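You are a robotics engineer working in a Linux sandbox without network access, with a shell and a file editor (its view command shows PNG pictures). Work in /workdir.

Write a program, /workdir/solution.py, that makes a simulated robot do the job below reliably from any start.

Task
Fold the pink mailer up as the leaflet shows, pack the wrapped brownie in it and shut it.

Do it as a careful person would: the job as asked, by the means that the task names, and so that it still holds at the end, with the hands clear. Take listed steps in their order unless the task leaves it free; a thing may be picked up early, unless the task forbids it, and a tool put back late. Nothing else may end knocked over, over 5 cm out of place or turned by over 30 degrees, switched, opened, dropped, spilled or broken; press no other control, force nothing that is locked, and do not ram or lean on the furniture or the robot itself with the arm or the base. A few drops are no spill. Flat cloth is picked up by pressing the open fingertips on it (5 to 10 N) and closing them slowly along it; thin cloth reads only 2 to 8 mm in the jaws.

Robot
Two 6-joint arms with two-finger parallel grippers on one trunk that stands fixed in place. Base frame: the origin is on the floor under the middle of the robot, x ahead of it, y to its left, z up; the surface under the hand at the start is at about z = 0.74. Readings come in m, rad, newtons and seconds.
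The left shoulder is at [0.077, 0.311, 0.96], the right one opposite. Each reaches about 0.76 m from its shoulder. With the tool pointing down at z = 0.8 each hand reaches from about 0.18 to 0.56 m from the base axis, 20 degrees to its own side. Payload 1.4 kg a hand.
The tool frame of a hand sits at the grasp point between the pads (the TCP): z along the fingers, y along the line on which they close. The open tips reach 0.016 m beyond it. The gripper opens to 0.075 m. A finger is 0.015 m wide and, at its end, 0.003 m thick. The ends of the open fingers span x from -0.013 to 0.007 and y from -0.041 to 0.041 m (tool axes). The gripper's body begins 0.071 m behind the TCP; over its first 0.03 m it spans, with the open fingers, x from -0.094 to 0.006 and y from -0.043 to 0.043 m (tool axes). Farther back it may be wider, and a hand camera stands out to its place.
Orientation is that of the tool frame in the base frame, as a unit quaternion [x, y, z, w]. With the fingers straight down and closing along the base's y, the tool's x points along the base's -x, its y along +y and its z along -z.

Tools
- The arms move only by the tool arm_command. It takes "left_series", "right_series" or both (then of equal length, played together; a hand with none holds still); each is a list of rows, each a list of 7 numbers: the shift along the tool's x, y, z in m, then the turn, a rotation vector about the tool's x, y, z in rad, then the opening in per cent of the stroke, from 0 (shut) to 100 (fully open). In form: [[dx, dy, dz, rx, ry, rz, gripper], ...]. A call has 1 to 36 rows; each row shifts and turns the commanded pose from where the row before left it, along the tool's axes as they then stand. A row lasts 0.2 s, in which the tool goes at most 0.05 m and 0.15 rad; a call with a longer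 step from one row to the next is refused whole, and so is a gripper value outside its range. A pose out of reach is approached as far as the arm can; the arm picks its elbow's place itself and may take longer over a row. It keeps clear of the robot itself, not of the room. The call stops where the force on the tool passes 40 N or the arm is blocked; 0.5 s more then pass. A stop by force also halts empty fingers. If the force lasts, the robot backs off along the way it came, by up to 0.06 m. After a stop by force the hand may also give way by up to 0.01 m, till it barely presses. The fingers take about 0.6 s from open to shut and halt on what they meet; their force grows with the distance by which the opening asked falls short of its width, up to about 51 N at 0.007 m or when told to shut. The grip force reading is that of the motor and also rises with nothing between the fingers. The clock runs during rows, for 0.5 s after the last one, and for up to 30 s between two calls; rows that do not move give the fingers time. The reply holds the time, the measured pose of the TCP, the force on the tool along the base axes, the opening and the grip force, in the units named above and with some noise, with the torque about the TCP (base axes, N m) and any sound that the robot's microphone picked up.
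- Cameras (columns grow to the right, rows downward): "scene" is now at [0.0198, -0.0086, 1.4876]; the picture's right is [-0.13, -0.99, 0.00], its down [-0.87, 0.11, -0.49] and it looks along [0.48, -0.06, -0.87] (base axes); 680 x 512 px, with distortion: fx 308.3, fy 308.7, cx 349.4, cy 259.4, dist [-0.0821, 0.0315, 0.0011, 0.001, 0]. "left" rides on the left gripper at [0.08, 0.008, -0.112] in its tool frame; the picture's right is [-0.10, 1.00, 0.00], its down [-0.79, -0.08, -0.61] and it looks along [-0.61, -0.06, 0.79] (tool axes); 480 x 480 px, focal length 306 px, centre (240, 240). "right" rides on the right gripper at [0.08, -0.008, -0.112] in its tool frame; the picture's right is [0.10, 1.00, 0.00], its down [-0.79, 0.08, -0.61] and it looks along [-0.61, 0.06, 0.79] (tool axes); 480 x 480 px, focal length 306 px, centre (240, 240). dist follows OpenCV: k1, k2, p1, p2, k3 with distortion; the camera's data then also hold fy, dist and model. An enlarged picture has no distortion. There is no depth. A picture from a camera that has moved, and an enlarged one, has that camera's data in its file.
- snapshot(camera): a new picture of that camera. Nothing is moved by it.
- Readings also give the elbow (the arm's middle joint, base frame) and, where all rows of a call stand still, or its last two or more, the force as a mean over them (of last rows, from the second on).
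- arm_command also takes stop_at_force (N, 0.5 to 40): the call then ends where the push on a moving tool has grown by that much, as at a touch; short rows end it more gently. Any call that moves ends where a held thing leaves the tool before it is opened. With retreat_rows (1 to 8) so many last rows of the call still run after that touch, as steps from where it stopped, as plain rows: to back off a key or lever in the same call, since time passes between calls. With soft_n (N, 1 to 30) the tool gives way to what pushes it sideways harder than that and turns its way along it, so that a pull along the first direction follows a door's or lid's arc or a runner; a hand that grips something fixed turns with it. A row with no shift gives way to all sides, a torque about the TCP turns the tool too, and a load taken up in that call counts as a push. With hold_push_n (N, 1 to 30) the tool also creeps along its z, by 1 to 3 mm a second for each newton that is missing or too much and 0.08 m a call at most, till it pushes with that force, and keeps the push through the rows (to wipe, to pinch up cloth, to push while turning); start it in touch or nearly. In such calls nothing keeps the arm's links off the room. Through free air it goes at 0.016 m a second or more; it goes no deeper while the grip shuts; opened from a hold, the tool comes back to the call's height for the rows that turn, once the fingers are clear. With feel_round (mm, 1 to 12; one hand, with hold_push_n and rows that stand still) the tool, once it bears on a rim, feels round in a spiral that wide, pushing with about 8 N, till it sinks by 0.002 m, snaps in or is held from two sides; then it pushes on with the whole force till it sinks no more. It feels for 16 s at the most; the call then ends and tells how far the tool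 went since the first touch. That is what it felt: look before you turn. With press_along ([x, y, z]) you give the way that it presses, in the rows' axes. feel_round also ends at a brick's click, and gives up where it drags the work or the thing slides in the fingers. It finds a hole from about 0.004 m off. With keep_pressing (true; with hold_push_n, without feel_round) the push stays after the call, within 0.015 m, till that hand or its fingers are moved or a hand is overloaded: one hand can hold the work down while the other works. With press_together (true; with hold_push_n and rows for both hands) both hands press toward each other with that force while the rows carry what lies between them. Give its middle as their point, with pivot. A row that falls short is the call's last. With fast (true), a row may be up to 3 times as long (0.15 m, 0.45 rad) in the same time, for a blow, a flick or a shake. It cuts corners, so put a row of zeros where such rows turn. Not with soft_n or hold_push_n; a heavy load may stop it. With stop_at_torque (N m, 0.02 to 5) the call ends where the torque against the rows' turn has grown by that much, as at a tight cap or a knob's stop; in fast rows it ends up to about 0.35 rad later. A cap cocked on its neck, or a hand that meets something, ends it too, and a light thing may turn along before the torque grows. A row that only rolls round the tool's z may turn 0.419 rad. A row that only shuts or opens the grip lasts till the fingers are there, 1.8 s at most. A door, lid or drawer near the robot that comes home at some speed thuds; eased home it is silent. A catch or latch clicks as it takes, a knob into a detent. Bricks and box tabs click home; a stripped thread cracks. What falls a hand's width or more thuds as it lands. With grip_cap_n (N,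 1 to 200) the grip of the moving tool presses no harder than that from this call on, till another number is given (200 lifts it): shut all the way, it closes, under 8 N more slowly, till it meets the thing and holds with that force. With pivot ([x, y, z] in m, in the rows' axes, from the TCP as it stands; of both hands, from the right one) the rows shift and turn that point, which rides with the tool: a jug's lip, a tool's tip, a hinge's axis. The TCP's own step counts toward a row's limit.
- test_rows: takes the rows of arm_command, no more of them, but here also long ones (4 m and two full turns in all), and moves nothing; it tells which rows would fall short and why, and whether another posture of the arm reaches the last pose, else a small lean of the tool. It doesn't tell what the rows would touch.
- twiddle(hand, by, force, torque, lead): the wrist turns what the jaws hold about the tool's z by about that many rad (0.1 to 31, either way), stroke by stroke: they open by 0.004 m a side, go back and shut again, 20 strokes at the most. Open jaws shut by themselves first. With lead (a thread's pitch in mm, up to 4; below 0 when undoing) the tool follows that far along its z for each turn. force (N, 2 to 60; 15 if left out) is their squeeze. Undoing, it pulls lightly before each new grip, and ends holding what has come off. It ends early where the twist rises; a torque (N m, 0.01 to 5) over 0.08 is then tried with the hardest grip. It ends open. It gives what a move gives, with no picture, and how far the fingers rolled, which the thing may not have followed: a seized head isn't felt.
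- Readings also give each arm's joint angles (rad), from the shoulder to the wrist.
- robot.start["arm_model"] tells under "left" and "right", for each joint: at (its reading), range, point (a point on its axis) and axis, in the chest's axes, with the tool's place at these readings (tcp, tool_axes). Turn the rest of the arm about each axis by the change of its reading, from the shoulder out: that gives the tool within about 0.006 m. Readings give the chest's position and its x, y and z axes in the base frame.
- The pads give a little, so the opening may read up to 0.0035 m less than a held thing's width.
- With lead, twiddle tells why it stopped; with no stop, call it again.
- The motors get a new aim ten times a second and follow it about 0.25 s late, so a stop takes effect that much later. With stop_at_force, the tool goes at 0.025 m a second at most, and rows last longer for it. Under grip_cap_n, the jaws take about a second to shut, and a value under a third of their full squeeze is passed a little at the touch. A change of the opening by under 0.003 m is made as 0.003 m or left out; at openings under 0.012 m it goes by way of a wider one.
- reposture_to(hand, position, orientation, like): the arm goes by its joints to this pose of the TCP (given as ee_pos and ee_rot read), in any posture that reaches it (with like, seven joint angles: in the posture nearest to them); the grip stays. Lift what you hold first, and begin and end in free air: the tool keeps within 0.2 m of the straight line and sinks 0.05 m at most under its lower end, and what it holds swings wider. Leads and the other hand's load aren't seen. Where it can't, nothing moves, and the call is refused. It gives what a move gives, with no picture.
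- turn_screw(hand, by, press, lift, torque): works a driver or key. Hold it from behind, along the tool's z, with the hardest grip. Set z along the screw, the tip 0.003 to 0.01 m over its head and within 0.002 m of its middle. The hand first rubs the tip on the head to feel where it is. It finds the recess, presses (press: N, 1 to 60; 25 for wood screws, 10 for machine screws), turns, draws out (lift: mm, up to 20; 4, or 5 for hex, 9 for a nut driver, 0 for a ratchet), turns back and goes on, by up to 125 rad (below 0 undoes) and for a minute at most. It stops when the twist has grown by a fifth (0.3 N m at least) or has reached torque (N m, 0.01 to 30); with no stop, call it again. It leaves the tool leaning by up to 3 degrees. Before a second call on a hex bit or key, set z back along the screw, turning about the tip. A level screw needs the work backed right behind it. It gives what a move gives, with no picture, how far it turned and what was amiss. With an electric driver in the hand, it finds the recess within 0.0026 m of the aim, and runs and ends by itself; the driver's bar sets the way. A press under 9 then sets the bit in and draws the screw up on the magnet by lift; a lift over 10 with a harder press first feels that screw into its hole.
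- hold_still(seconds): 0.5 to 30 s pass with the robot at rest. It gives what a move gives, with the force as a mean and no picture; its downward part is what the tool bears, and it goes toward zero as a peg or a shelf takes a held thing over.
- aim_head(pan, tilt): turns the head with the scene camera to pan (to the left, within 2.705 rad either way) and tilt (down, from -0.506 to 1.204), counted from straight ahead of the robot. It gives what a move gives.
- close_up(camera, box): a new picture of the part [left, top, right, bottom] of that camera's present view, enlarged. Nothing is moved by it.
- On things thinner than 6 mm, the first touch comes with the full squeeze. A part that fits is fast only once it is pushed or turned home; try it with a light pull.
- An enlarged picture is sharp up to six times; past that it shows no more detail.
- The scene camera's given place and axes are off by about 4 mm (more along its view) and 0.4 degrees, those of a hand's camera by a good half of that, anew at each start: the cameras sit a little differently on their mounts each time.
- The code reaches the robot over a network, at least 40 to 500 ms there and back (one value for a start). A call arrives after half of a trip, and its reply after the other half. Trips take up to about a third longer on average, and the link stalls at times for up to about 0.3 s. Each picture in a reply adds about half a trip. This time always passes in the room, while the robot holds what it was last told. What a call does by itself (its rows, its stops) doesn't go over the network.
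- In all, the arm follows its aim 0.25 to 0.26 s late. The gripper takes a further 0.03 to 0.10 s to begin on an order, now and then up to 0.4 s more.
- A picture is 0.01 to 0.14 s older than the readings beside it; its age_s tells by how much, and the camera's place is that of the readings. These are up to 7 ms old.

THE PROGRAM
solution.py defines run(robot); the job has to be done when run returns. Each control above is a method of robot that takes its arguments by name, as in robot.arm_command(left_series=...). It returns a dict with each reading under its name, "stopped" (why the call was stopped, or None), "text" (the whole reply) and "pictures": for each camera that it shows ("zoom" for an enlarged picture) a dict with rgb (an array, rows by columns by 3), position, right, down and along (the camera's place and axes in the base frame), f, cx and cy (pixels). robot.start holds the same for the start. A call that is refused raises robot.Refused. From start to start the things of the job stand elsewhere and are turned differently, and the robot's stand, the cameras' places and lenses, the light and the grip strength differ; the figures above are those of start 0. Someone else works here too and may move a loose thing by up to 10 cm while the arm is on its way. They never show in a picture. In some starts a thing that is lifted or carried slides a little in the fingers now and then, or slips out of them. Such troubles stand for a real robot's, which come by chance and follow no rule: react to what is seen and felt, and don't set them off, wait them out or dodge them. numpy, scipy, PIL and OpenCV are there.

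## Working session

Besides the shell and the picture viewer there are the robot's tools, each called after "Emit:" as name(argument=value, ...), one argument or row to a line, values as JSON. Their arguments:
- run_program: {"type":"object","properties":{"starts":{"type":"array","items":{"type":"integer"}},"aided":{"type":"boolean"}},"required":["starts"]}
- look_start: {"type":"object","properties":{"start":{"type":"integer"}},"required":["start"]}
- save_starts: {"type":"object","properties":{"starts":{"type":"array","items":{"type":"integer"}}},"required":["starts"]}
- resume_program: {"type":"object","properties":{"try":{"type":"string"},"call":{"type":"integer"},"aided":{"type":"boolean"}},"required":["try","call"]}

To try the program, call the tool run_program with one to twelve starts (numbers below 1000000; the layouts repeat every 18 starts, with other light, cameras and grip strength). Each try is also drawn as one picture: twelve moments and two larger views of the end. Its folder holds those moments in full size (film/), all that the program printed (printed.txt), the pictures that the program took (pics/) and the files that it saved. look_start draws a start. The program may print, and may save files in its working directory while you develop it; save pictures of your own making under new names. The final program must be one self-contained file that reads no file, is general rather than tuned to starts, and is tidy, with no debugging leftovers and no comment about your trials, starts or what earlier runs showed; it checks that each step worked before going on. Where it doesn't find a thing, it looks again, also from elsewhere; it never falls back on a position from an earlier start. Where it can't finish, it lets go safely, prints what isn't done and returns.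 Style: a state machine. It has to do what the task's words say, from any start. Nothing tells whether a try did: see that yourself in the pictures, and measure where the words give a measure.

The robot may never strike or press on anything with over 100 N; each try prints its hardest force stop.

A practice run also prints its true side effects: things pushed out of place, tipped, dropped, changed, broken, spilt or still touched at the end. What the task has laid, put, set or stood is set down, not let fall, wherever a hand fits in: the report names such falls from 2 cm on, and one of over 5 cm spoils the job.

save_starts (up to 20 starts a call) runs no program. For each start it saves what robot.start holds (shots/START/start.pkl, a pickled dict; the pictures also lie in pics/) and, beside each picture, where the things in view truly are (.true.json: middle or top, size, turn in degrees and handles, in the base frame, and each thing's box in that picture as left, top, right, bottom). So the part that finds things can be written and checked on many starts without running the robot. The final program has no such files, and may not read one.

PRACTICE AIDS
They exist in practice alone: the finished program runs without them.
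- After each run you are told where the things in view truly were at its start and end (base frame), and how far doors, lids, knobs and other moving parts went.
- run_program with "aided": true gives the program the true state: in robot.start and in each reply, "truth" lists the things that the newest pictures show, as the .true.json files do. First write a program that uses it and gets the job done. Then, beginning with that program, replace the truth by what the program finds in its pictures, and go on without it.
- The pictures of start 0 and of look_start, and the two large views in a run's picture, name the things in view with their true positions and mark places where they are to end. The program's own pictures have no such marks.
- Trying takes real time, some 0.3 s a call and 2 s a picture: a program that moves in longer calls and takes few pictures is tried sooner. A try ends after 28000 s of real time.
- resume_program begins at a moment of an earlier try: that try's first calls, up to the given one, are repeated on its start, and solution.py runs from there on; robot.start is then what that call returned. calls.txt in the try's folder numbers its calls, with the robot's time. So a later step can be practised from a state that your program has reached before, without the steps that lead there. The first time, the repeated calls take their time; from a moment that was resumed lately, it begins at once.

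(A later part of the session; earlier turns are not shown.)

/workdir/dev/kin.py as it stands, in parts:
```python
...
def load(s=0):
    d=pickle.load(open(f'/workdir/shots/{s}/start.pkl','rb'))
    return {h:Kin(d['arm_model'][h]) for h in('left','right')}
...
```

```bash
cd /workdir; ls; wc -l src/*.py dev/*.py; cat src/a_base.py src/b_arm.py
```

```text
__pycache__
dev
pics
runs
shots
solution.py
src
start0
state
view
   77 src/a_base.py
  222 src/b_arm.py
   27 src/c_see.py
  178 src/d_mailer.py
   19 dev/cal0.py
   45 dev/cal1.py
   44 dev/e.py
   46 dev/exp_base.py
   10 dev/fr.py
   42 dev/geo.py
   53 dev/hook.py
   17 dev/ident.py
   39 dev/ident2.py
   44 dev/kin.py
   28 dev/lib0.py
    8 dev/mont.py
   10 dev/show.py
   22 dev/tips.py
   43 dev/vis0.py
  974 total
import itertools

import cv2
import numpy as np
from scipy.optimize import least_squares
from scipy.spatial.transform import Rotation

MM = 0.001
DEG = np.pi / 180
X, Y, Z = np.eye(3)


class Trouble(Exception):
    """A step cannot be finished."""


# ---------------------------------------------------------------- geometry

def unit(v):
    v = np.asarray(v, float)
    return v / np.linalg.norm(v)


def rot(v):
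    return cv2.Rodrigues(np.asarray(v, float))[0]


def rotvec(R):
    return Rotation.from_matrix(R).as_rotvec()


def pose(p=(0, 0, 0), R=None):
    T = np.eye(4)
    T[:3, 3] = p
    if R is not None:
        T[:3, :3] = R
    return T


def pose6(x):
    return pose(x[:3], rot(x[3:]))


def inv(T):
    return pose(-T[:3, :3].T @ T[:3, 3], T[:3, :3].T)


def apply(T, p):
    return np.asarray(p, float) @ T[:3, :3].T + T[:3, 3]


def shifted(T, d):
    return pose(T[:3, 3] + d, T[:3, :3])


def turn_about(point, v):
    R = rot(v)
    return pose(point - R @ point, R)


def gap6(A, B):
    """Shift and turn that lead from pose A to pose B."""
    return np.r_[B[:3, 3] - A[:3, 3], rotvec(B[:3, :3] @ A[:3, :3].T)]


def blend(A, B, t):
    d = gap6(A, B) * t
    return pose(A[:3, 3] + d[:3], rot(d[3:]) @ A[:3, :3])


def facing(z, x):
    """Rotation with the fingers along z and the camera's side towards x."""
    z = unit(z)
    x = unit(np.asarray(x, float) - z * np.dot(x, z))
    return np.c_[x, np.cross(z, x), z]


# -------------------------------------------------------------------- arms

JOINTS = [0, 1, 3, 4, 5, 6]
STIFFNESS = np.array([80, 80, 80, 10, 10, 10.0])      # N m / rad
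DRAG = [[0.009, 0.006, 0.017, 0.017, 0.020, 0.016],   # rad that friction holds a joint back, moving up
        [0.004, 0.013, 0.019, 0.022, 0.019, 0.013]]   # and down
STROKE = 0.075
TIP = np.array([0.0, 0.0, 0.016])                     # middle of the fingers' ends, from the TCP
TIP_CORNER = np.array([0.0045, 0.0397, 0.0157])       # what the hand camera sees of an open finger's end
# Expected size of each calibration term: base, joint zeros, camera mount, gear play, sag.
CALIBRATION_SPREAD = np.r_[[0.01] * 3, [0.02] * 3, [0.06] * 6, [0.004] * 3, [0.01] * 3, [0.002] * 6, [0.1] * 6]


class Chain:
    """The arm's kinematics as the motors know them."""

    def __init__(self, model, chest):
        self.at = np.array(model["at"])[JOINTS]
        self.low, self.high = np.array(model["range"])[JOINTS].T
        self.point = np.array(model["point"])[JOINTS] + chest
        self.axis = np.array([unit(model["axis"][j]) for j in JOINTS])
        axes = Rotation.from_matrix(np.array(model["tool_axes"]).T).as_matrix()
        self.tool = pose(np.array(model["tcp"]) + chest, axes)

    def forward(self, q):
        """Tool pose, joint axes and joint points."""
        R, t = np.eye(3), np.zeros(3)
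        axes, points = np.empty((6, 3)), np.empty((6, 3))
        for j in range(6):
            axes[j], points[j] = R @ self.axis[j], R @ self.point[j] + t
            R = R @ rot(self.axis[j] * (q[j] - self.at[j]))
            t = points[j] - R @ self.point[j]
        return pose(t, R) @ self.tool, axes, points

    def jacobian(self, q, at=(0, 0, 0)):
        T, axes, points = self.forward(q)
        return np.vstack([np.cross(axes, apply(T, at) - points).T, axes.T])

    def weight_torque(self, q):
        T, axes, points = self.forward(q)
        moment = np.cross(apply(T, [-0.04, 0, -0.12]) - points, -8 * Z)
        moment[:3] += np.cross((points[2] + points[3]) / 2 - points[:3], -15 * Z)
        moment[:2] += np.cross((points[2] - points[1]) / 2, -15 * Z)
        return (axes * moment).sum(1)


class Arm:
    """One arm: where its fingertips truly are, and what to command to get them somewhere."""

    def __init__(self, name, start):
        self.name = name
        self.side = 1 if name == "right" else -1
        self.chain = Chain(start["arm_model"][name], start["chest position"])
        self.aim = self.read_pose(start)
        self.mount = inv(self.aim) @ Picture(start["pictures"][name]).pose
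        self.grip = 100.0
        self.way = np.zeros(6)                        # the way each joint last moved
        self.push = np.zeros(3)
        self.drag = np.array(DRAG)
        self.terms = np.zeros(len(CALIBRATION_SPREAD))
        self.tip_from_camera = inv(self.mount) @ pose(TIP)
        self.update(start)
        self.goal = self.tip

    def read_pose(self, reply):
        return pose(reply[self.name + "_ee_pos"], Rotation.from_quat(reply[self.name + "_ee_rot"]).as_matrix())

    def refine(self, q, T, trust):
        """Joint angles near q that agree with the tool pose T."""
        weight = np.array([1, 1, 1, 0.15, 0.15, 0.15]) * trust
        A = self.chain.jacobian(q) * weight[:, None]
        self.q = q + np.linalg.solve(A.T @ A + np.eye(6), A.T @ (gap6(self.chain.forward(q)[0], T) * weight))

    def learn(self):
        """After a move through free air, correct the friction of the joints that moved."""
        short = (self.planned - self.q) * self.way
        for j in np.nonzero((self.travel > 0.015) & (np.abs(short) < 0.02))[0]:
            self.drag[int(self.way[j] < 0), j] += 0.2 * (short[j] - 0.001)

    def update(self, reply):
        self.refine(np.array(reply[self.name + "_joint angles"])[JOINTS], self.read_pose(reply), 3)
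        self.gap = reply[self.name + "_finger_gap"]
        self.force = np.array(reply[self.name + "_force"])

    def camera_at(self, q, way, terms=None):
        t = self.terms if terms is None else terms
        sag = t[24:30] * self.chain.weight_torque(q) / STIFFNESS
        T = self.chain.forward(q + t[6:12] + (t[18:24] - 0.0025) * way + sag)[0]
        base = shifted(turn_about(self.chain.point[0], t[3:6]), t[:3])
        return base @ T @ pose6(t[12:18]) @ self.mount

    def tip_at(self, q, way):
        return self.camera_at(q, way) @ self.tip_from_camera

    @property
    def camera(self):
        return self.camera_at(self.q, self.way)

    @property
    def tip(self):
        return self.tip_at(self.q, self.way)

    def solve(self, T, q=None):
        """Joint readings that put the fingertips at T, or None if T is out of reach."""
        q = self.chain.at if q is None else q
        weight = np.array([1, 1, 1, 0.2, 0.2, 0.2])
        for _ in range(50):
            miss = gap6(self.tip_at(q, 0), T) * weight
            if np.abs(miss).max() < 5e-5:
                return q
            A = self.chain.jacobian(q, TIP) * weight[:, None]
            step = np.linalg.solve(A.T @ A + 1e-5 * np.eye(6), A.T @ miss)
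            q = np.clip(q + step * min(1, 0.4 / np.abs(step).max()), self.chain.low + 0.06, self.chain.high - 0.06)
        return None

    def friction(self, q, way):
        """How far the command has to lead each joint to keep it moving that way."""
        lead = np.where(way > 0, self.drag[0], self.drag[1])
        lead[1] += 0.0023 * abs(self.chain.weight_torque(q)[1])
        return lead * way

    def plan(self, steps):
        """Motor aims and grips, row by row, for a list of Steps."""
        rows, reached, way = [], self.q.copy(), self.way.copy()
        q, T, push, turned = self.q, self.goal, self.push, self.q
        for step in steps:
            end = T if step.pose is None else step.pose
            grip = self.grip if step.grip is None else step.grip
            d = gap6(T, end)
            n = max(step.rows, int(np.ceil(max(np.linalg.norm(d[:3]), 0.17 * np.linalg.norm(d[3:])) / step.pace)))
            for k in range(1, n + 1):
                q = self.solve(blend(T, end, k / n), q)
                if q is None:
                    raise Trouble(f"the {self.name} hand cannot reach {np.round(end[:3, 3], 3)}")
                need = q - (self.terms[18:24] - 0.0025) * way - reached
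                moving = np.abs(need) > 0.002
                new_way = np.where(moving, np.sign(need), way)
                if k == 1 and (new_way != way).any():
                    rows.append((self.motor_aim(reached, new_way, push), self.grip))
                turned, way = np.where(new_way != way, reached, turned), new_way
                reached = np.where(moving, q - (self.terms[18:24] - 0.0025) * way, reached)
                force = push + (step.push - push) * k / n
                rows.append((self.motor_aim(reached, way, force), self.grip + (grip - self.grip) * k / n))
            T, push, self.grip = end, step.push, grip
        self.goal, self.push, self.way = T, push, way
        self.planned, self.travel = reached, np.abs(reached - turned)
        return rows

    def motor_aim(self, q, way, force):
        lean = self.chain.jacobian(q, TIP)[:3].T @ force / STIFFNESS
        return self.chain.forward(np.clip(q + self.friction(q, way) + lean, self.chain.low, self.chain.high))[0]

    def calibrate(self, views):
        """Fit the arm's errors to (joints, ways, true camera pose) triples."""
        weight = np.r_[[1 / 0.0006] * 3, [1 / 0.003] * 3]

        def misses(x):
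            gaps = [gap6(self.camera_at(q, way, x * CALIBRATION_SPREAD), T) * weight for q, way, T in views]
            return np.r_[np.concatenate(gaps), x]

        fit = least_squares(misses, self.terms / CALIBRATION_SPREAD, loss="soft_l1", f_scale=2, max_nfev=15)
        self.terms = fit.x * CALIBRATION_SPREAD
        self.goal = self.tip
        return fit.fun[:6 * len(views)].reshape(-1, 6) / weight


class Step:
    """A straight piece of a hand's path: end pose, metres a row, opening, and force to bear on the work."""

    def __init__(self, pose=None, pace=0.02, grip=None, push=(0, 0, 0), rows=1):
        self.pose, self.pace, self.grip, self.push, self.rows = pose, pace, grip, np.array(push, float), rows


class Hands:
    """Both arms behind the robot's arm_command."""

    def __init__(self, robot):
        self.robot = robot
        self.left, self.right = Arm("left", robot.start), Arm("right", robot.start)
        self.both = (self.left, self.right)
        self.reply = robot.start

    def take(self, reply):
        self.reply = reply
        for arm in self.both:
            arm.update(reply)

    def move(self, paths, **options):
        """Play {arm: [Step, ...]} together."""
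        plans = {arm: arm.plan(steps) for arm, steps in paths.items()}
        series = {arm: [] for arm in plans}
        for k in range(max(map(len, plans.values()))):
            ends = {arm: rows[min(k, len(rows) - 1)] for arm, rows in plans.items()}
            gaps = [gap6(arm.aim, T) for arm, (T, _) in ends.items()]
            parts = 1 + int(max(max(np.linalg.norm(d[:3]) / 0.049, np.linalg.norm(d[3:]) / 0.148) for d in gaps))
            for arm, (T, grip) in ends.items():
                for left_over in range(parts, 0, -1):
                    nxt = blend(arm.aim, T, 1 / left_over)
                    d = inv(arm.aim) @ nxt
                    series[arm].append([*map(float, d[:3, 3]), *map(float, rotvec(d[:3, :3])), float(np.clip(grip, 0, 100))])
                    arm.aim = nxt
        for k in range(0, max(map(len, series.values())), 36):
            rows = {arm.name + "_series": r[k:k + 36] for arm, r in series.items()}
            self.take(self.robot.arm_command(**rows, **options))
            if self.reply["stopped"] or "out of reach" in self.reply["text"]:
                raise Trouble("the arms were stopped: " + str(self.reply["stopped"]))

    def glide(self, paths):
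        """Move through free air, come to rest, and learn from where the arms end."""
        self.move({arm: steps + [Step(push=steps[-1].push, rows=2)] for arm, steps in paths.items()})
        for arm in paths:
            arm.learn()

    def place(self, paths, within=0.001):
        """Glide, then correct until the fingertips are where they should be."""
        self.glide(paths)
        for _ in range(3):
            off = [arm for arm in paths if np.linalg.norm(arm.tip[:3, 3] - arm.goal[:3, 3]) > within]
            if off:
                self.move({arm: [Step(rows=2)] for arm in off})
```

```bash
cd /workdir; cat src/c_see.py src/d_mailer.py; cat dev/hook.py dev/exp_base.py dev/e.py dev/mk.sh dev/show.py
```

```text
# ---------------------------------------------------------------- pictures

class Picture:
    """A picture with its camera's lens and pose."""

    def __init__(self, data, camera=None):
        self.rgb = np.ascontiguousarray(data["rgb"])
        axes = Rotation.from_matrix(np.c_[data["right"], data["down"], data["along"]]).as_matrix()
        self.pose = pose(data["position"], axes) if camera is None else camera
        self.f = np.array([data["f"], data.get("fy", data["f"])])
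        self.centre = np.array([data["cx"], data["cy"]]) - 0.5
        self.dist = np.array(data["dist"]) if "dist" in data else None

    def project(self, points, camera=None):
        T = self.pose if camera is None else camera
        d = (points - T[:3, 3]) @ T[:3, :3]
        xy = d[..., :2] / np.maximum(d[..., 2:], 1e-3)
        if self.dist is not None:
            k1, k2, p1, p2, k3 = self.dist
            x, y = xy[..., 0], xy[..., 1]
            r = np.minimum(x * x + y * y, 3)
            g = 1 + r * (k1 + r * (k2 + r * k3))
            xy = np.stack([x * g + 2 * p1 * x * y + p2 * (r + 2 * x * x),
                           y * g + p1 * (r + 2 * y * y) + 2 * p2 * x * y], -1)
        return xy * self.f + self.centre


# -------------------------------------------------------------- the mailer
# Its frame: origin on the table under the middle of the floor, x to the right, y to the lid.

TABLE_Z = 0.74
CARD = 0.0027


def _panels():
    """name: (parent, point on the crease, axis that folds it up, outline), all in mm on the flat blank."""
    def whole(half):
        return half + [(-u, v) for u, v in half[::-1]]

    def flip(outline, su, sv):
        return [(su * u, sv * v) for u, v in outline][::su * sv]

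    panels = {
        "floor": (None, (0, 0), X, whole([(85.2, -56.5), (88.3, -56.5), (88.3, 56.5), (85.2, 56.5)])),
        "front": ("floor", (0, -56.5), -X, whole([(3.7, -104.6), (7.4, -107.1), (10.4, -114.5), (85.2, -114.5), (85.2, -56.5)])),
        "back": ("floor", (0, 56.5), X, whole([(85.2, 56.5), (85.2, 114.5), (77.2, 114.5)])),
        "lid": ("back", (0, 114.5), X, whole([(77.2, 114.5), (77.2, 116.5), (77.2, 217.3), (77.2, 223.8), (72.2, 223.8)])),
        "tuck": ("lid", (0, 223.8), X, whole([(72.2, 223.8), (72.2, 256), (70.7, 263.6), (66.4, 270.1), (60, 274.5), (52, 276)])),
    }
    ear = [(85.2, 59.6), (134, 59.6), (137.4, 63.2), (137.4, 96.4), (112.6, 110.4), (85.2, 112.5)]
    wing = [(77.2, 116.5), (84.6, 117.6), (92, 121.2), (98.6, 126.8), (112.6, 143), (126, 163.5), (126, 200.4), (77.2, 217.3)]
    outer = [(88.3, -56.5), (93, -57.8), (146.3, -57.8), (146.3, -53.6), (146.3, 53.6), (146.3, 57.8), (93, 57.8), (88.3, 56.5)]
    top = [(146.3, -53.6), (153, -53.4), (153, 53.4), (146.3, 53.6)]
    inner = [(153, -53.4), (209, -51.2), (209, -40), (212, -39), (212, -20), (209, -19),
             (209, 19), (212, 20), (212, 39), (209, 40), (209, 51.2), (153, 53.4)]
    for side, s in (("right", 1), ("left", -1)):
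        panels[side + " front ear"] = ("front", (85.2 * s, 0), -Y * s, flip(ear, s, -1))
        panels[side + " back ear"] = ("back", (85.2 * s, 0), -Y * s, flip(ear, s, 1))
        panels[side + " wing"] = ("lid", (77 * s, 0), -Y * s, flip(wing, s, 1))
        panels[side + " outer"] = ("floor", (88.3 * s, 0), -Y * s, flip(outer, s, 1))
        panels[side + " top"] = (side + " outer", (146.3 * s, 0), -Y * s, flip(top, s, 1))
        panels[side + " inner"] = (side + " top", (153 * s, 0), -Y * s, flip(inner, s, 1))
    return panels


PANELS = _panels()
NAMES = list(PANELS)
SLOTS = [[(a, c), (a, d), (b, d), (b, c)] for a, b in ((79.4, 83.8), (-83.8, -79.4)) for c, d in ((17.8, 41.6), (-41.6, -17.8))]


def draw_blank(scale, size, turn):
    """Mask of the flat blank seen from above, its floor's middle in the middle; rows run along -y."""
    mask = np.zeros((size, size), np.uint8)
    R = rot(Z * turn)[:2, :2]
    for *_, outline in PANELS.values():
        xy = np.array(outline) * MM @ R.T / scale * [1, -1] + size // 2
        cv2.fillPoly(mask, [np.int32(xy * 16)], 1, shift=4)
    return mask


def _rim():
    """Points along the cut edges of the flat blank's upper face, and their outward normals."""
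    mask = draw_blank(0.0005, 1200, 0)
    points, normals = [], []
    for outline, hole in [(p[3], False) for p in PANELS.values()] + [(s, True) for s in SLOTS]:
        corners = np.array(outline, float)
        for a, b in zip(corners, np.roll(corners, -1, 0)):
            length = np.linalg.norm(b - a)
            n = np.array([b[1] - a[1], a[0] - b[0]]) / length
            count = int(length / 3)
            for t in (np.arange(count) + 0.5) / max(count, 1):
                p = a + t * (b - a)
                u, v = p + 3.5 * n
                if abs(p[0]) < 210 and (hole or not mask[round(600 - 2 * v), round(600 + 2 * u)]):
                    points.append([*(p * MM), CARD])
                    normals.append([*n, 0])
    return np.array(points), np.array(normals)


RIM, RIM_NORMAL = _rim()


def tints(rgb):
    """Red and blue over green, as parts of the brightness, and the red level."""
    im = cv2.GaussianBlur(rgb.astype(np.float32), (0, 0), 0.7)
    total = im.sum(2) + 20
    return (im[..., 0] - im[..., 1]) / total, (im[..., 2] - im[..., 1]) / total, np.ascontiguousarray(im[..., 0])


def pinkness(rgb):
    """From 0 to 1, how much each pixel has the card's colour."""
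    red, blue, level = tints(rgb)
    likely = (red > 0.07) & (red < 0.2) & (np.abs(blue) < 0.05) & (level > 0.75 * np.percentile(level, 80))
    r0, b0 = (np.median(red[likely]), np.median(blue[likely])) if likely.sum() > 300 else (0.125, 0.012)
    return np.exp(-((red - r0) / (0.5 * r0)) ** 4 - ((blue - b0) / 0.05) ** 4) * np.clip((level - 50) / 30, 0, 1)


def hand_mask():
    """Pixels of a hand camera that its own open gripper leaves free."""
    mask = np.ones((480, 480), np.uint8)
    gripper = [(0, 290), (145, 175), (175, 175), (170, 325), (298, 335), (298, 175), (335, 175), (480, 300), (480, 480), (0, 480)]
    cv2.fillPoly(mask, [np.array(gripper)], 0)
    return mask


def fit_rim(picture, place, x, spread, free=None, reach=(30, 30, 20, 14, 8, 5, 3, 3, 3)):
    """Fit x so that the flat blank's rim falls on the picture's edges; place(x) is the camera in the blank's frame.

    Returns x and the count of rim points that were met, and of those in view.
    """
    pink, level = pinkness(picture.rgb), tints(picture.rgb)[2]
    free = np.ones(pink.shape, np.uint8) if free is None else free
    x, index = np.array(x, float), np.arange(len(RIM))
    for far in reach:
        camera = place(x)
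        at = picture.project(RIM, camera)
        along = picture.project(RIM + 1e-4 * np.cross(Z, RIM_NORMAL), camera) - at
        out = np.c_[along[:, 1], -along[:, 0]] / (np.linalg.norm(along, axis=1)[:, None] + 1e-12)
        out *= np.sign(((picture.project(RIM + 1e-4 * RIM_NORMAL, camera) - at) * out).sum(1))[:, None]
        t = np.arange(-far - 2, far + 2.1, 0.5)
        line = (at[:, None] + t[:, None] * out[:, None]).astype(np.float32)
        profile = cv2.remap(pink if far > 5 else level, line, None, cv2.INTER_LINEAR)
        if far <= 5:
            profile *= 2 / (profile.max(1, keepdims=True) + 1)
        drop = profile[:, :-2] - profile[:, 2:]
        k = np.clip((drop * np.exp(-0.5 * (t[1:-1] / far) ** 2)).argmax(1), 1, drop.shape[1] - 2)
        a, b, c = (drop[index, k + j] for j in (-1, 0, 1))
        offset = t[k + 1] + 0.5 * np.clip(0.5 * (a - c) / np.minimum(a - 2 * b + c, -1e-6), -1, 1)
        in_view = cv2.remap(free, line, None, cv2.INTER_NEAREST).min(1) > 0
        seen = in_view & (b > 0.08)
        J = np.stack([((picture.project(RIM, place(x + e)) - at) * out).sum(1) / 1e-5 for e in 1e-5 * np.eye(len(x))], 1)
        step = np.zeros(len(x))
        for n in range(8):
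            w = seen / (1 + ((offset - J @ step) * (2 + n) / far) ** 2) ** 2
            step = np.linalg.solve((J.T * w) @ J + far * np.diag(np.asarray(spread) ** -2.0), (J.T * w) @ offset)
        x += step
    return x, int((seen & (np.abs(offset - J @ step) < 1.2)).sum()), int(in_view.sum())


def on_table(x):
    return pose([x[0], x[1], TABLE_Z], rot(Z * x[2]))


def table_grid(scale):
    """Points of the table's plane as a picture seen from above: columns along x, rows along -y."""
    gx, gy = np.meshgrid(np.arange(-0.1, 1.0, scale), np.arange(0.8, -0.7, -scale))
    return np.stack([gx, gy, np.full(gx.shape, TABLE_Z)], -1)


def find_blank(picture):
    """Rough x, y and turn of the flat blank in a scene picture, and how well it matches (0 to 1)."""
    scale, size = 0.005, 121
    grid = table_grid(scale)
    pink = cv2.remap(pinkness(picture.rgb), picture.project(grid).astype(np.float32), None, cv2.INTER_LINEAR)
    best = (0, 0, 0, 0)
    for turn in np.arange(-180, 180, 3) * DEG:
        inside = draw_blank(scale, size, turn)
        around = cv2.dilate(inside, np.ones((9, 9), np.uint8)) - inside
        score = cv2.matchTemplate(pink, (inside / inside.sum() - around / around.sum()).astype(np.float32), cv2.TM_CCORR)
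        _, value, _, (col, row) = cv2.minMaxLoc(score)
        best = max(best, (value, *grid[row + size // 2, col + size // 2, :2], turn))
    return np.array(best[1:]), best[0]


def finger_end(picture, near):
    """Pixel of the end of the dark finger that points up near the given pixel, or None."""
    x0, y0 = int(near[0]) - 22, int(near[1]) - 28
    level = picture.rgb[y0:y0 + 64, x0:x0 + 44].max(2).astype(np.float32)
    dark = np.percentile(level[-12:], 10)
    count, labels, stats, _ = cv2.connectedComponentsWithStats((level < dark + 30).astype(np.uint8))
    k = 1 + np.argmax(stats[1:, 4] * (stats[1:, 1] + stats[1:, 3] == len(level)))
    top = stats[k, 1]
    col = int(np.nonzero(labels[top] == k)[0].mean())
    if not (5 <= top < 56 and 8 <= col <= 35):
        return None
    patch = level[top - 4:top + 5, col - 7:col + 8]
    behind = np.median(patch[:2])
    if patch[:2].std() > 8 or behind < dark + 70:
        return None
    cover = np.clip((behind - patch) / (behind - dark), 0, 1)
    cover[cover < 0.12] = 0
    middle = (cover[4:7] * np.arange(15)).sum() / cover[4:7].sum()
    return np.array([x0 + col - 7 + middle, y0 + top + 4.5 - cover[:, 5:10].sum(0).max()])



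# ---- dev hooks
import pickle,glob,os,time
np.set_printoptions(precision=1,suppress=True,linewidth=220)
SHORT={'pink mailer':'box','wrapped brownie':'brownie'}
class Spy:
    def __init__(s,robot): s.r=robot;s.start=robot.start;s.Refused=robot.Refused;s.n=0;s.truth={};s.t=robot.start.get('t',0);s.eat(robot.start)
    def eat(s,r):
        for t in r.get('truth',[]):
            n=t['name'];n=SHORT.get(n,n.replace('pink mailer ','').replace(' wall','').replace('lid wing','wing').replace(' flap',''));s.truth[n]=dict(t,n=s.n)
        s.t=r.get('t',s.t)
    def __getattr__(s,k):
        f=getattr(s.r,k)
        def g(**kw):
            s.n+=1;r=f(**kw);s.eat(r)
            snd=[l for l in r['text'].split('\n') if l.split(':')[0] not in KNOWN and not l.startswith(('left_','right_','right joints','left joints'))] if k=='arm_command' else []
            if snd:print('   >>',s.n,snd)
            return r
        return g
    def box(s):
        T=s.truth;b=T['box'];y=b['yaw']*DEG
        if 'front' in T and 'back' in T and T['front']['n']==s.n==T['back']['n']: pass
        return pose([b['centre'][0],b['centre'][1],TABLE_Z],rot(Z*y))
    def ang(s):
        ab=lambda n:''.join(w[0] for w in n.split()).upper() if ' ' in n else n
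        b=s.truth.get('box',{})
        return 'box %s %s %s | '%(b.get('centre'),b.get('yaw'),b.get('tilt'))+' '.join('%s=%.0f%s'%(ab(n),s.truth[n]['now'],'' if s.truth[n]['n']==s.n else '?') for n in NAMES if n in s.truth and 'now' in s.truth[n] and abs(s.truth[n]['now'])>=1)
KNOWN={'t','chest position','chest axes','head pan, tilt'}
def flat(o):
    if isinstance(o,(Spy,)):return None
    return o
def save(job,name):
    spy=job.robot;job.robot=job.hands.robot=None
    def enc(o):
        return o
    import __main__
    d=dict(n=spy.n,t=spy.t,truth=spy.truth,job={k:v for k,v in job.__dict__.items() if k not in('hands','robot','left','right') and not isinstance(v,(Picture,Arm)) and not callable(v)},
           arms=[{k:v for k,v in a.__dict__.items() if k!='chain'} for a in job.hands.both],chains=[a.chain.__dict__ for a in job.hands.both],q=job.hands.reply['right_joint angles']+job.hands.reply['left_joint angles'])
    job.robot=job.hands.robot=spy
    pickle.dump(d,open('/workdir/state/%s_%d_%.1f_%d.pkl'%(name,spy.n,spy.t,time.time()*1000%1e9),'wb'));print('== ckpt',name,'call',spy.n,'t',spy.t)
def restore(robot,cls):
    st=robot.start;best=None
    for f in sorted(glob.glob('/workdir/state/*.pkl'),key=os.path.getmtime):
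        if abs(float(f.split('_')[-2])-st['t'])>8:continue
        d=pickle.load(open(f,'rb'));e=np.abs(np.array(d['q'])-(st['right_joint angles']+st['left_joint angles'])).max()+.01*abs(d['t']-st['t'])
        if best is None or e<=best[0]:best=(e,f,d)
    e,f,d=best;print('restored',f,'%.4f'%e)
    job=cls.__new__(cls);job.__dict__.update(d['job']);spy=Spy(robot);spy.n=d['n'];spy.truth={**d['truth']};spy.eat(st)
    H=Hands.__new__(Hands);arms=[]
    for a,c in zip(d['arms'],d['chains']):
        A=Arm.__new__(Arm);A.__dict__.update(a);A.chain=Chain.__new__(Chain);A.chain.__dict__.update(c);arms.append(A)
    H.left,H.right=arms;H.both=tuple(arms);H.robot=spy;H.take(st);job.hands=H;job.robot=spy;job.left,job.right=arms
    return job,os.path.basename(f).rsplit('_',3)[0]

DOWN=facing(-Z,-X)
def lean(out=0,fwd=0,spin=0,side=1):
    """tool leaning: body toward own side by out, toward robot by fwd; spin turns camera toward own side"""
    return rot(X*side*out*DEG)@rot(-Y*fwd*DEG)@rot(Z*side*spin*DEG)@DOWN
class Exp:
    def __init__(s,robot):
        s.robot=Spy(robot);s.hands=Hands(s.robot);s.left,s.right=s.hands.both;s.k=0
    def park(s,*arms):
        s.hands.move({a:[Step(shifted(a.goal,Z*max(0,.9-a.goal[2,3])),.03),Step(pose([.27,-.33*a.side,.93],DOWN),.04)] for a in arms})
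    def look(s,cam):
        p=Picture(s.robot.snapshot(camera=cam)['pictures'][cam])
        if cam!='scene':a=getattr(s,cam);a.refine(a.q,p.pose@inv(a.mount),30);p.pose=a.camera
        return p
    def shot(s,name,half=.2,at=(0,0,.04)):
        P=s.scene;c=P.project(apply(s.box,at));w=half*P.f[0]/np.linalg.norm(s.box[:3,3]-P.pose[:3,3])
        r=s.robot.close_up(camera='scene',box=[float(c[0]-w),float(c[1]-.75*w),float(c[0]+w),float(c[1]+.75*w)])
        s.k+=1;im=r['pictures']['zoom']['rgb'][...,::-1].copy();cv2.putText(im,name,(5,25),0,.8,(0,255,0),2);cv2.imwrite('s%03d.png'%s.k,im)
    def find(s):
        s.park(s.left,s.right);p=s.look('scene');x,sc=find_blank(p)
        x,n,nv=fit_rim(p,lambda x:inv(on_table(x))@p.pose,x,[.02,.02,.1],reach=(8,5,3,3));s.box=on_table(x);print('blank',x*[1000,1000,1/DEG],'%.2f'%sc,n,nv);p.rgb=None;s.scene_d=p.__dict__
    @property
    def scene(s):
        p=Picture.__new__(Picture);p.__dict__.update(s.scene_d);return p
    def calibrate(s,at=None,arms=None):
        for a in arms or (s.right,s.left):
            views=[];ends=[[],[]];sd=a.side
            for u,v,h,o,f,sp in[(70,-20,150,10,10,0),(60,20,90,0,0,70),(30,-60,80,10,-15,10),(90,30,70,45,0,0),(40,-70,110,35,35,-20),(-10,0,90,25,0,90),(110,-60,70,50,-10,40),(20,40,100,15,30,30),(0,-50,70,5,0,0),(120,0,90,20,0,-40)]:
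                T=(s.box if at is None else at)@pose(np.array([u*sd,v,h])*MM,lean(o,f,sp,sd).T.T);T[:3,:3]=lean(o,f,sp,sd)
                if a.solve(T) is None:print('unreach',u,v);continue
                s.hands.glide({a:[Step(T,.025,100),Step()]});p=s.look(a.name);C=inv(s.box)@p.pose
                place=lambda x:pose(C[:3,3]+x[:3],rot(x[3:])@C[:3,:3])
                x,n,nv=fit_rim(p,place,np.zeros(6),[.01]*3+[.1]*3,hand_mask())
                if n>60 and n>.7*nv:views.append((a.q,a.way,s.box@place(x)));res=a.calibrate(views)
                for e,sg in zip(ends,(-1,1)):
                    c=finger_end(p,p.project(TIP_CORNER*[1,sg,1],a.mount))
                    if c is not None:e.append(c)
            cs=np.array([np.median(e,0) for e in ends]);r=least_squares(lambda x:(p.project(TIP_CORNER*[[1,-1,1],[1,1,1]]+x,a.mount)-cs).ravel(),np.zeros(3))
            a.tip_from_camera=inv(a.mount)@pose(TIP+r.x);a.goal=a.tip
            print('res',res.std(0)*1000,'tips',[len(e) for e in ends],r.x*1000,'tool',a.terms[12:18]*1000,'off',a.terms[6:12]*1000,'base',a.terms[:6]*1000)
            s.park(a)
    def B(s,u,v,w,R): return s.box@pose(np.array([u,v,w])*MM,rot(Z*np.pi/2)@R)
    def say(s,tag,*arms,box=False):
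        print(tag,s.robot.n,*['%s %s miss %s F %s g%.1f'%(a.name[0],apply(inv(s.box),a.tip[:3,3])*1000,s.box[:3,:3].T@(a.tip[:3,3]-a.goal[:3,3])*1000,a.force,a.gap*1000) for a in arms],s.robot.ang().split('|')[1] if not box else s.robot.ang())
    def hold(s,a,u,v,R,g=0,F=10):
        s.hands.move({a:[Step(s.B(u,v,110,R),.03,g)]});s.hands.place({a:[Step(s.B(u,v,12,R),.015)]});s.hands.move({a:[Step(s.B(u,v,2,R),.004),Step(push=-F*Z,rows=2)]})
import re
def run(robot):
    s,tag=restore(robot,Exp)
    L,R=s.left,s.right;H=s.hands
    def test(paths):
        ser={}
        for a,Ts in paths.items():
            T0=a.aim;ser[a.name+'_series']=[]
            for T in Ts:
                d=inv(T0)@T;ser[a.name+'_series'].append([*map(float,d[:3,3]),*map(float,rotvec(d[:3,:3])),0.]);T0=T
        t=s.robot.test_rows(**ser)['text'];m=re.findall(r'row (\d+): ([^;]*); short by ([\d.]+) m',t)
        return m
    for o,f,sp in[(0,0,0),(30,0,0),(0,0,45),(0,0,90),(30,0,90),(30,15,90),(30,30,90),(50,0,90),(50,30,90)]:
        out=[]
        for z in(.757,.8,.86):
            O=lean(o,f,sp);m=test({R:[pose([.42,-.15,.9],O),pose([.42,-.05,z],O),pose([.15,-.05,z],O)]})
            out.append([(r,w[-4:],round(.15+float(d),3)) for r,w,d in m[:1]])
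        print('body',o,f,sp,out)
    for (o,sp),(o2,sp2) in[((0,0),(0,0)),((15,0),(15,0)),((30,0),(30,0)),((30,0),(0,0)),((45,0),(0,0)),((0,90),(0,90)),((30,90),(30,90)),((30,0),(30,90))]:
        A,B=lean(o,0,sp,-1),lean(o2,0,sp2)
        m=test({L:[pose([.36,.2,.8],A),pose([.36,.03,.8],A),pose([.36,.03,.8],A)],R:[pose([.36,-.2,.8],B),pose([.36,-.2,.8],B),pose([.36,.06,.8],B)]})
        print('arms',o,sp,o2,sp2,[(r,w[-4:],round(float(d)-.03,3)) for r,w,d in m])
    def touch(a,T,d,far):
        H.place({a:[Step(T,.015)]},.002);out=[]
        for k in range(1,far//6+1):
            H.move({a:[Step(shifted(T,d*k*.006),.003)]});m=(a.goal[:3,3]-a.tip[:3,3])@d
            if m>.005:break
        p=a.tip[:3,3].copy();H.move({a:[Step(T,.015)]});return p*1000
    for o,f,sp,g in[(0,0,0,100),(15,0,0,100),(30,0,0,100),(45,0,0,100),(60,0,0,100),(0,-20,0,0)]:
        O=lean(o,f,sp);off=pose([0,g*.000375,0]);T=pose([.3,-.25,.755],O)@off
        if R.solve(T) is None:continue
        H.move({R:[Step(shifted(T,Z*.04),.03,g)]});touch(R,T,-Z,30)
        H.move({R:[Step(shifted(T,-Z*.018),.003)]});print(o,f,sp,g,(R.tip@inv(off))[:3,3]*1000);H.move({R:[Step(shifted(T,Z*.04))]})
    H.move({R:[Step(pose([.33,-.25,.79],DOWN),.03,0)]});x=.385
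    for dep in(3,8,15,25):
        H.place({R:[Step(pose([.35,-.25,.768-dep*MM],DOWN),.01)]});H.move({R:[Step(pose([.398,-.25,.768-dep*MM],DOWN),.003)]});b=s.robot.truth['brownie']
        print('-x',768-R.tip[2,3]*1000,(b['centre'][0]-.0525-R.tip[0,3])*1000,b['yaw'],b['n']==s.robot.n)
    H.move({R:[Step(pose([.33,-.25,.8],DOWN),.03,0)]})
    for nm,sp,g in(('y',90,0),):
        O=lean(0,-8,sp);H.move({R:[Step(pose([.33,-.25,.8],O),.03,g),Step(pose([.225,-.25,.76],O),.03,g)]});o=[]
        for dep in(3,8,15,25,35,50):
            x0=.228-dep*.0003
            H.move({R:[Step(pose([x0,-.25,.74-dep*.0007],O))]})
            p=touch(R,pose([x0,-.25,.74-dep*MM],O),X,66);print(740-p[2],p[0])
#!/bin/bash
cd /workdir; cat src/[a-e]_*.py dev/hook.py dev/exp_base.py $1 > solution.py; python3 -m py_compile solution.py
import sys,glob,os;sys.path.insert(0,'/workdir/dev')
from mont import *
d=sys.argv[1] if len(sys.argv)>1 and sys.argv[1]!='-' else sorted(glob.glob('/workdir/runs/*'))[-1]
f=sorted(glob.glob(d+'/s[0-9]*.png'))
if len(sys.argv)>2:f=eval('f[%s]'%sys.argv[2])
if f:
    c=2 if len(f)<=4 else 3 if len(f)<=9 else 4;w=min(600,1440//c)
    cv2.imwrite('/workdir/view/a.png',mont([cv2.resize(i,(w,w*3//4),interpolation=cv2.INTER_AREA) for i in map(cv2.imread,f)],c))
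print(d,len(f))
if len(sys.argv)<=2:print(open(d+'/printed.txt').read()[:-1900])
```

View /workdir/start0/pics/000_scene.png

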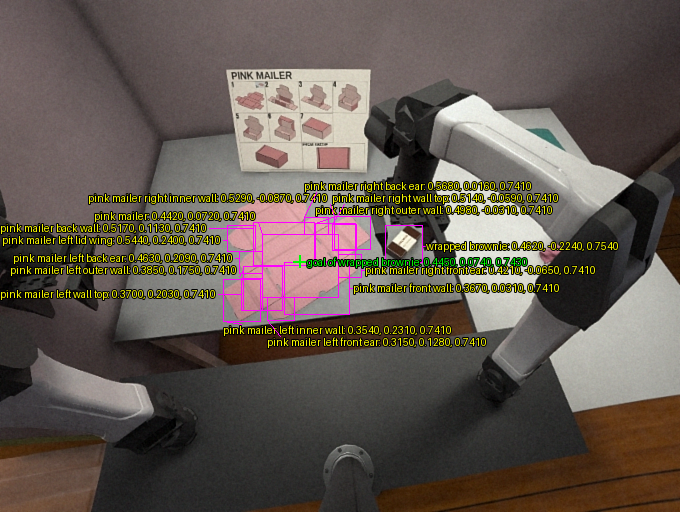

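```bash
cd /workdir; head -30 runs/010_start5/printed.txt; ls view runs; python3 -c "
import json
d=json.load(open('shots/5/pics/000_scene.true.json'))
for t in (d if isinstance(d,list) else d.get('things',d)): print(t)
" | cut -c1-420
```

```text
restored /workdir/state/cal_44_129.5_234929139.pkl 0.0000
body 0 0 0 [[('3', 'body', 0.173)], [('3', 'body', 0.171)], [('3', 'body', 0.171)]]
body 30 0 0 [[('3', 'body', 0.264)], [('3', 'body', 0.171)], [('3', 'body', 0.171)]]
body 0 0 45 [[('3', 'body', 0.214)], [('3', 'body', 0.213)], [('3', 'body', 0.199)]]
body 0 0 90 [[('3', 'body', 0.228)], [('3', 'body', 0.227)], [('3', 'body', 0.206)]]
body 30 0 90 [[('3', 'body', 0.228)], [('3', 'body', 0.227)], [('3', 'body', 0.208)]]
body 30 15 90 [[('3', 'body', 0.243)], [('3', 'body', 0.242)], [('3', 'body', 0.212)]]
body 30 30 90 [[('3', 'body', 0.253)], [('3', 'body', 0.254)], [('3', 'body', 0.226)]]
body 50 0 90 [[('3', 'body', 0.227)], [('3', 'body', 0.228)], [('3', 'body', 0.208)]]
body 50 30 90 [[('3', 'body', 0.262)], [('3', 'body', 0.254)], [('3', 'body', 0.23)]]
arms 0 0 0 0 [('3', ' arm', 0.143)]
arms 15 0 15 0 [('3', ' arm', 0.063)]
arms 30 0 30 0 [('3', ' arm', -0.023)]
arms 30 0 0 0 [('3', ' arm', 0.063)]
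arms 45 0 0 0 [('3', ' arm', 0.02)]
arms 0 90 0 90 [('3', ' arm', 0.228)]
arms 30 90 30 90 [('3', ' arm', 0.062)]
arms 30 0 30 90 [('3', ' arm', -0.008)]
0 0 0 100 [ 300.8 -249.7  741. ]
15 0 0 100 [ 300.3 -249.6  739.4]
30 0 0 100 [ 300.1 -250.7  740.4]
45 0 0 100 [ 300.1 -249.2  741. ]
60 0 0 100 [ 300.7 -250.7  742.3]
0 -20 0 0 [ 298.3 -249.8  741.5]
-x 1.8746371852524817 6.899446563211342 -180.0 True
-x 6.088896722433105 8.459064069487765 -180.0 True
-x 11.322052165677292 13.806524322330205 180.0 True
-x 20.63202972769261 21.55453932921536 180.0 True
1.1082931033996601 227.84865213063608
1.5653855743289569 230.65531504870003
runs:
002_start0
003_start5
004_start5
005_start5
006_start5
006_start7
007_start5
008_start5
009_start0
010_start5

view:
a.png
b.png
rect.png
starts0.png
starts9.png
tops.png
{'name': 'pink mailer', 'centre': [0.341, 0.004, 0.741], 'size': [0.176, 0.113, 0.003], 'yaw': -85.0, 'tilt': 0, 'foot_top_z': [0.74, 0.743], 'box': [257, 253, 338, 319]}
{'name': 'wrapped brownie', 'centre': [0.446, -0.252, 0.754], 'size': [0.105, 0.052, 0.028], 'yaw': -179.0, 'tilt': 0, 'foot_top_z': [0.74, 0.768], 'box': [361, 202, 392, 241]}
{'name': 'pink mailer inside', 'top': [0.345, 0.005, 0.743], 'size': [0.132, 0.086], 'yaw': -85.0}
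{'name': 'pink mailer left outer wall', 'centre': [0.33, 0.121, 0.741], 'moves': 'turns', 'axis': [1.0, 0.09, 0.0], 'pivot': [0.333, 0.092, 0.741], 'now': -0.0, 'shut_open': [90.0, 0.0], 'box': [235, 279, 271, 329]}
{'name': 'pink mailer left wall top', 'centre': [0.327, 0.153, 0.741], 'moves': 'turns', 'axis': [1.0, 0.09, 0.0], 'pivot': [0.327, 0.15, 0.741], 'now': 0.0, 'shut_open': [90.0, 0.0], 'box': [233, 289, 248, 328]}
{'name': 'pink mailer left front ear', 'centre': [0.247, 0.106, 0.741], 'handles': [[0.249, 0.126, 0.741]], 'moves': 'turns', 'axis': [1.0, 0.09, 0.0], 'pivot': [0.247, 0.081, 0.741], 'now': -0.0, 'shut_open': [90.0, 0.0], 'box': [252, 319, 280, 343]}
{'name': 'pink mailer left inner wall', 'centre': [0.324, 0.185, 0.741], 'handles': [[0.322, 0.206, 0.741]], 'moves': 'turns', 'axis': [1.0, 0.09, 0.0], 'pivot': [0.327, 0.157, 0.741], 'now': 0.0, 'shut_open': [90.0, 0.0], 'box': [212, 290, 245, 337]}
{'name': 'pink mailer left back ear', 'centre': [0.415, 0.121, 0.741], 'handles': [[0.409, 0.14, 0.741]], 'moves': 'turns', 'axis': [1.0, 0.09, 0.0], 'pivot': [0.419, 0.097, 0.741], 'now': 0.0, 'shut_open': [90.0, 0.0], 'box': [235, 261, 258, 285]}
{'name': 'pink mailer front wall', 'centre': [0.256, -0.003, 0.741], 'moves': 'turns', 'axis': [-0.09, 1.0, 0.0], 'pivot': [0.284, -0.001, 0.741], 'now': 0.0, 'shut_open': [90.0, 0.0], 'box': [272, 290, 347, 340]}
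{'name': 'pink mailer back wall', 'centre': [0.426, 0.012, 0.741], 'moves': 'turns', 'axis': [0.09, -1.0, 0.0], 'pivot': [0.397, 0.009, 0.741], 'now': -0.0, 'shut_open': [90.0, 0.0], 'box': [252, 237, 320, 279]}
{'name': 'pink mailer left lid wing', 'centre': [0.501, 0.117, 0.741], 'handles': [[0.511, 0.138, 0.741]], 'moves': 'turns', 'axis': [1.0, 0.09, 0.0], 'pivot': [0.501, 0.096, 0.741], 'now': 0.0, 'shut_open': [90.0, 0.0], 'box': [232, 229, 255, 259]}
{'name': 'pink mailer lid', 'centre': [0.509, 0.02, 0.741], 'moves': 'turns', 'axis': [0.09, -1.0, 0.0], 'pivot': [0.455, 0.015, 0.741], 'now': -0.0, 'shut_open': [90.0, 0.0], 'box': [243, 208, 309, 257]}
{'name': 'pink mailer right outer wall', 'centre': [0.351, -0.113, 0.741], 'moves': 'turns', 'axis': [-1.0, -0.09, 0.0], 'pivot': [0.349, -0.084, 0.741], 'now': -0.0, 'shut_open': [90.0, 0.0], 'box': [321, 245, 360, 290]}
{'name': 'pink mailer right front ear', 'centre': [0.267, -0.113, 0.741], 'handles': [[0.272, -0.132, 0.741]], 'moves': 'turns', 'axis': [-1.0, -0.09, 0.0], 'pivot': [0.262, -0.088, 0.741], 'now': -0.0, 'shut_open': [90.0, 0.0], 'box': [337, 284, 363, 310]}
{'name': 'pink mailer right back ear', 'centre': [0.434, -0.098, 0.741], 'handles': [[0.432, -0.117, 0.741]], 'moves': 'turns', 'axis': [-1.0, -0.09, 0.0], 'pivot': [0.434, -0.073, 0.741], 'now': 0.0, 'shut_open': [90.0, 0.0], 'box': [313, 234, 337, 253]}
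{'name': 'pink mailer right wall top', 'centre': [0.354, -0.145, 0.741], 'moves': 'turns', 'axis': [-1.0, -0.09, 0.0], 'pivot': [0.354, -0.141, 0.741], 'now': 0.0, 'shut_open': [90.0, 0.0], 'box': [341, 245, 361, 281]}
```

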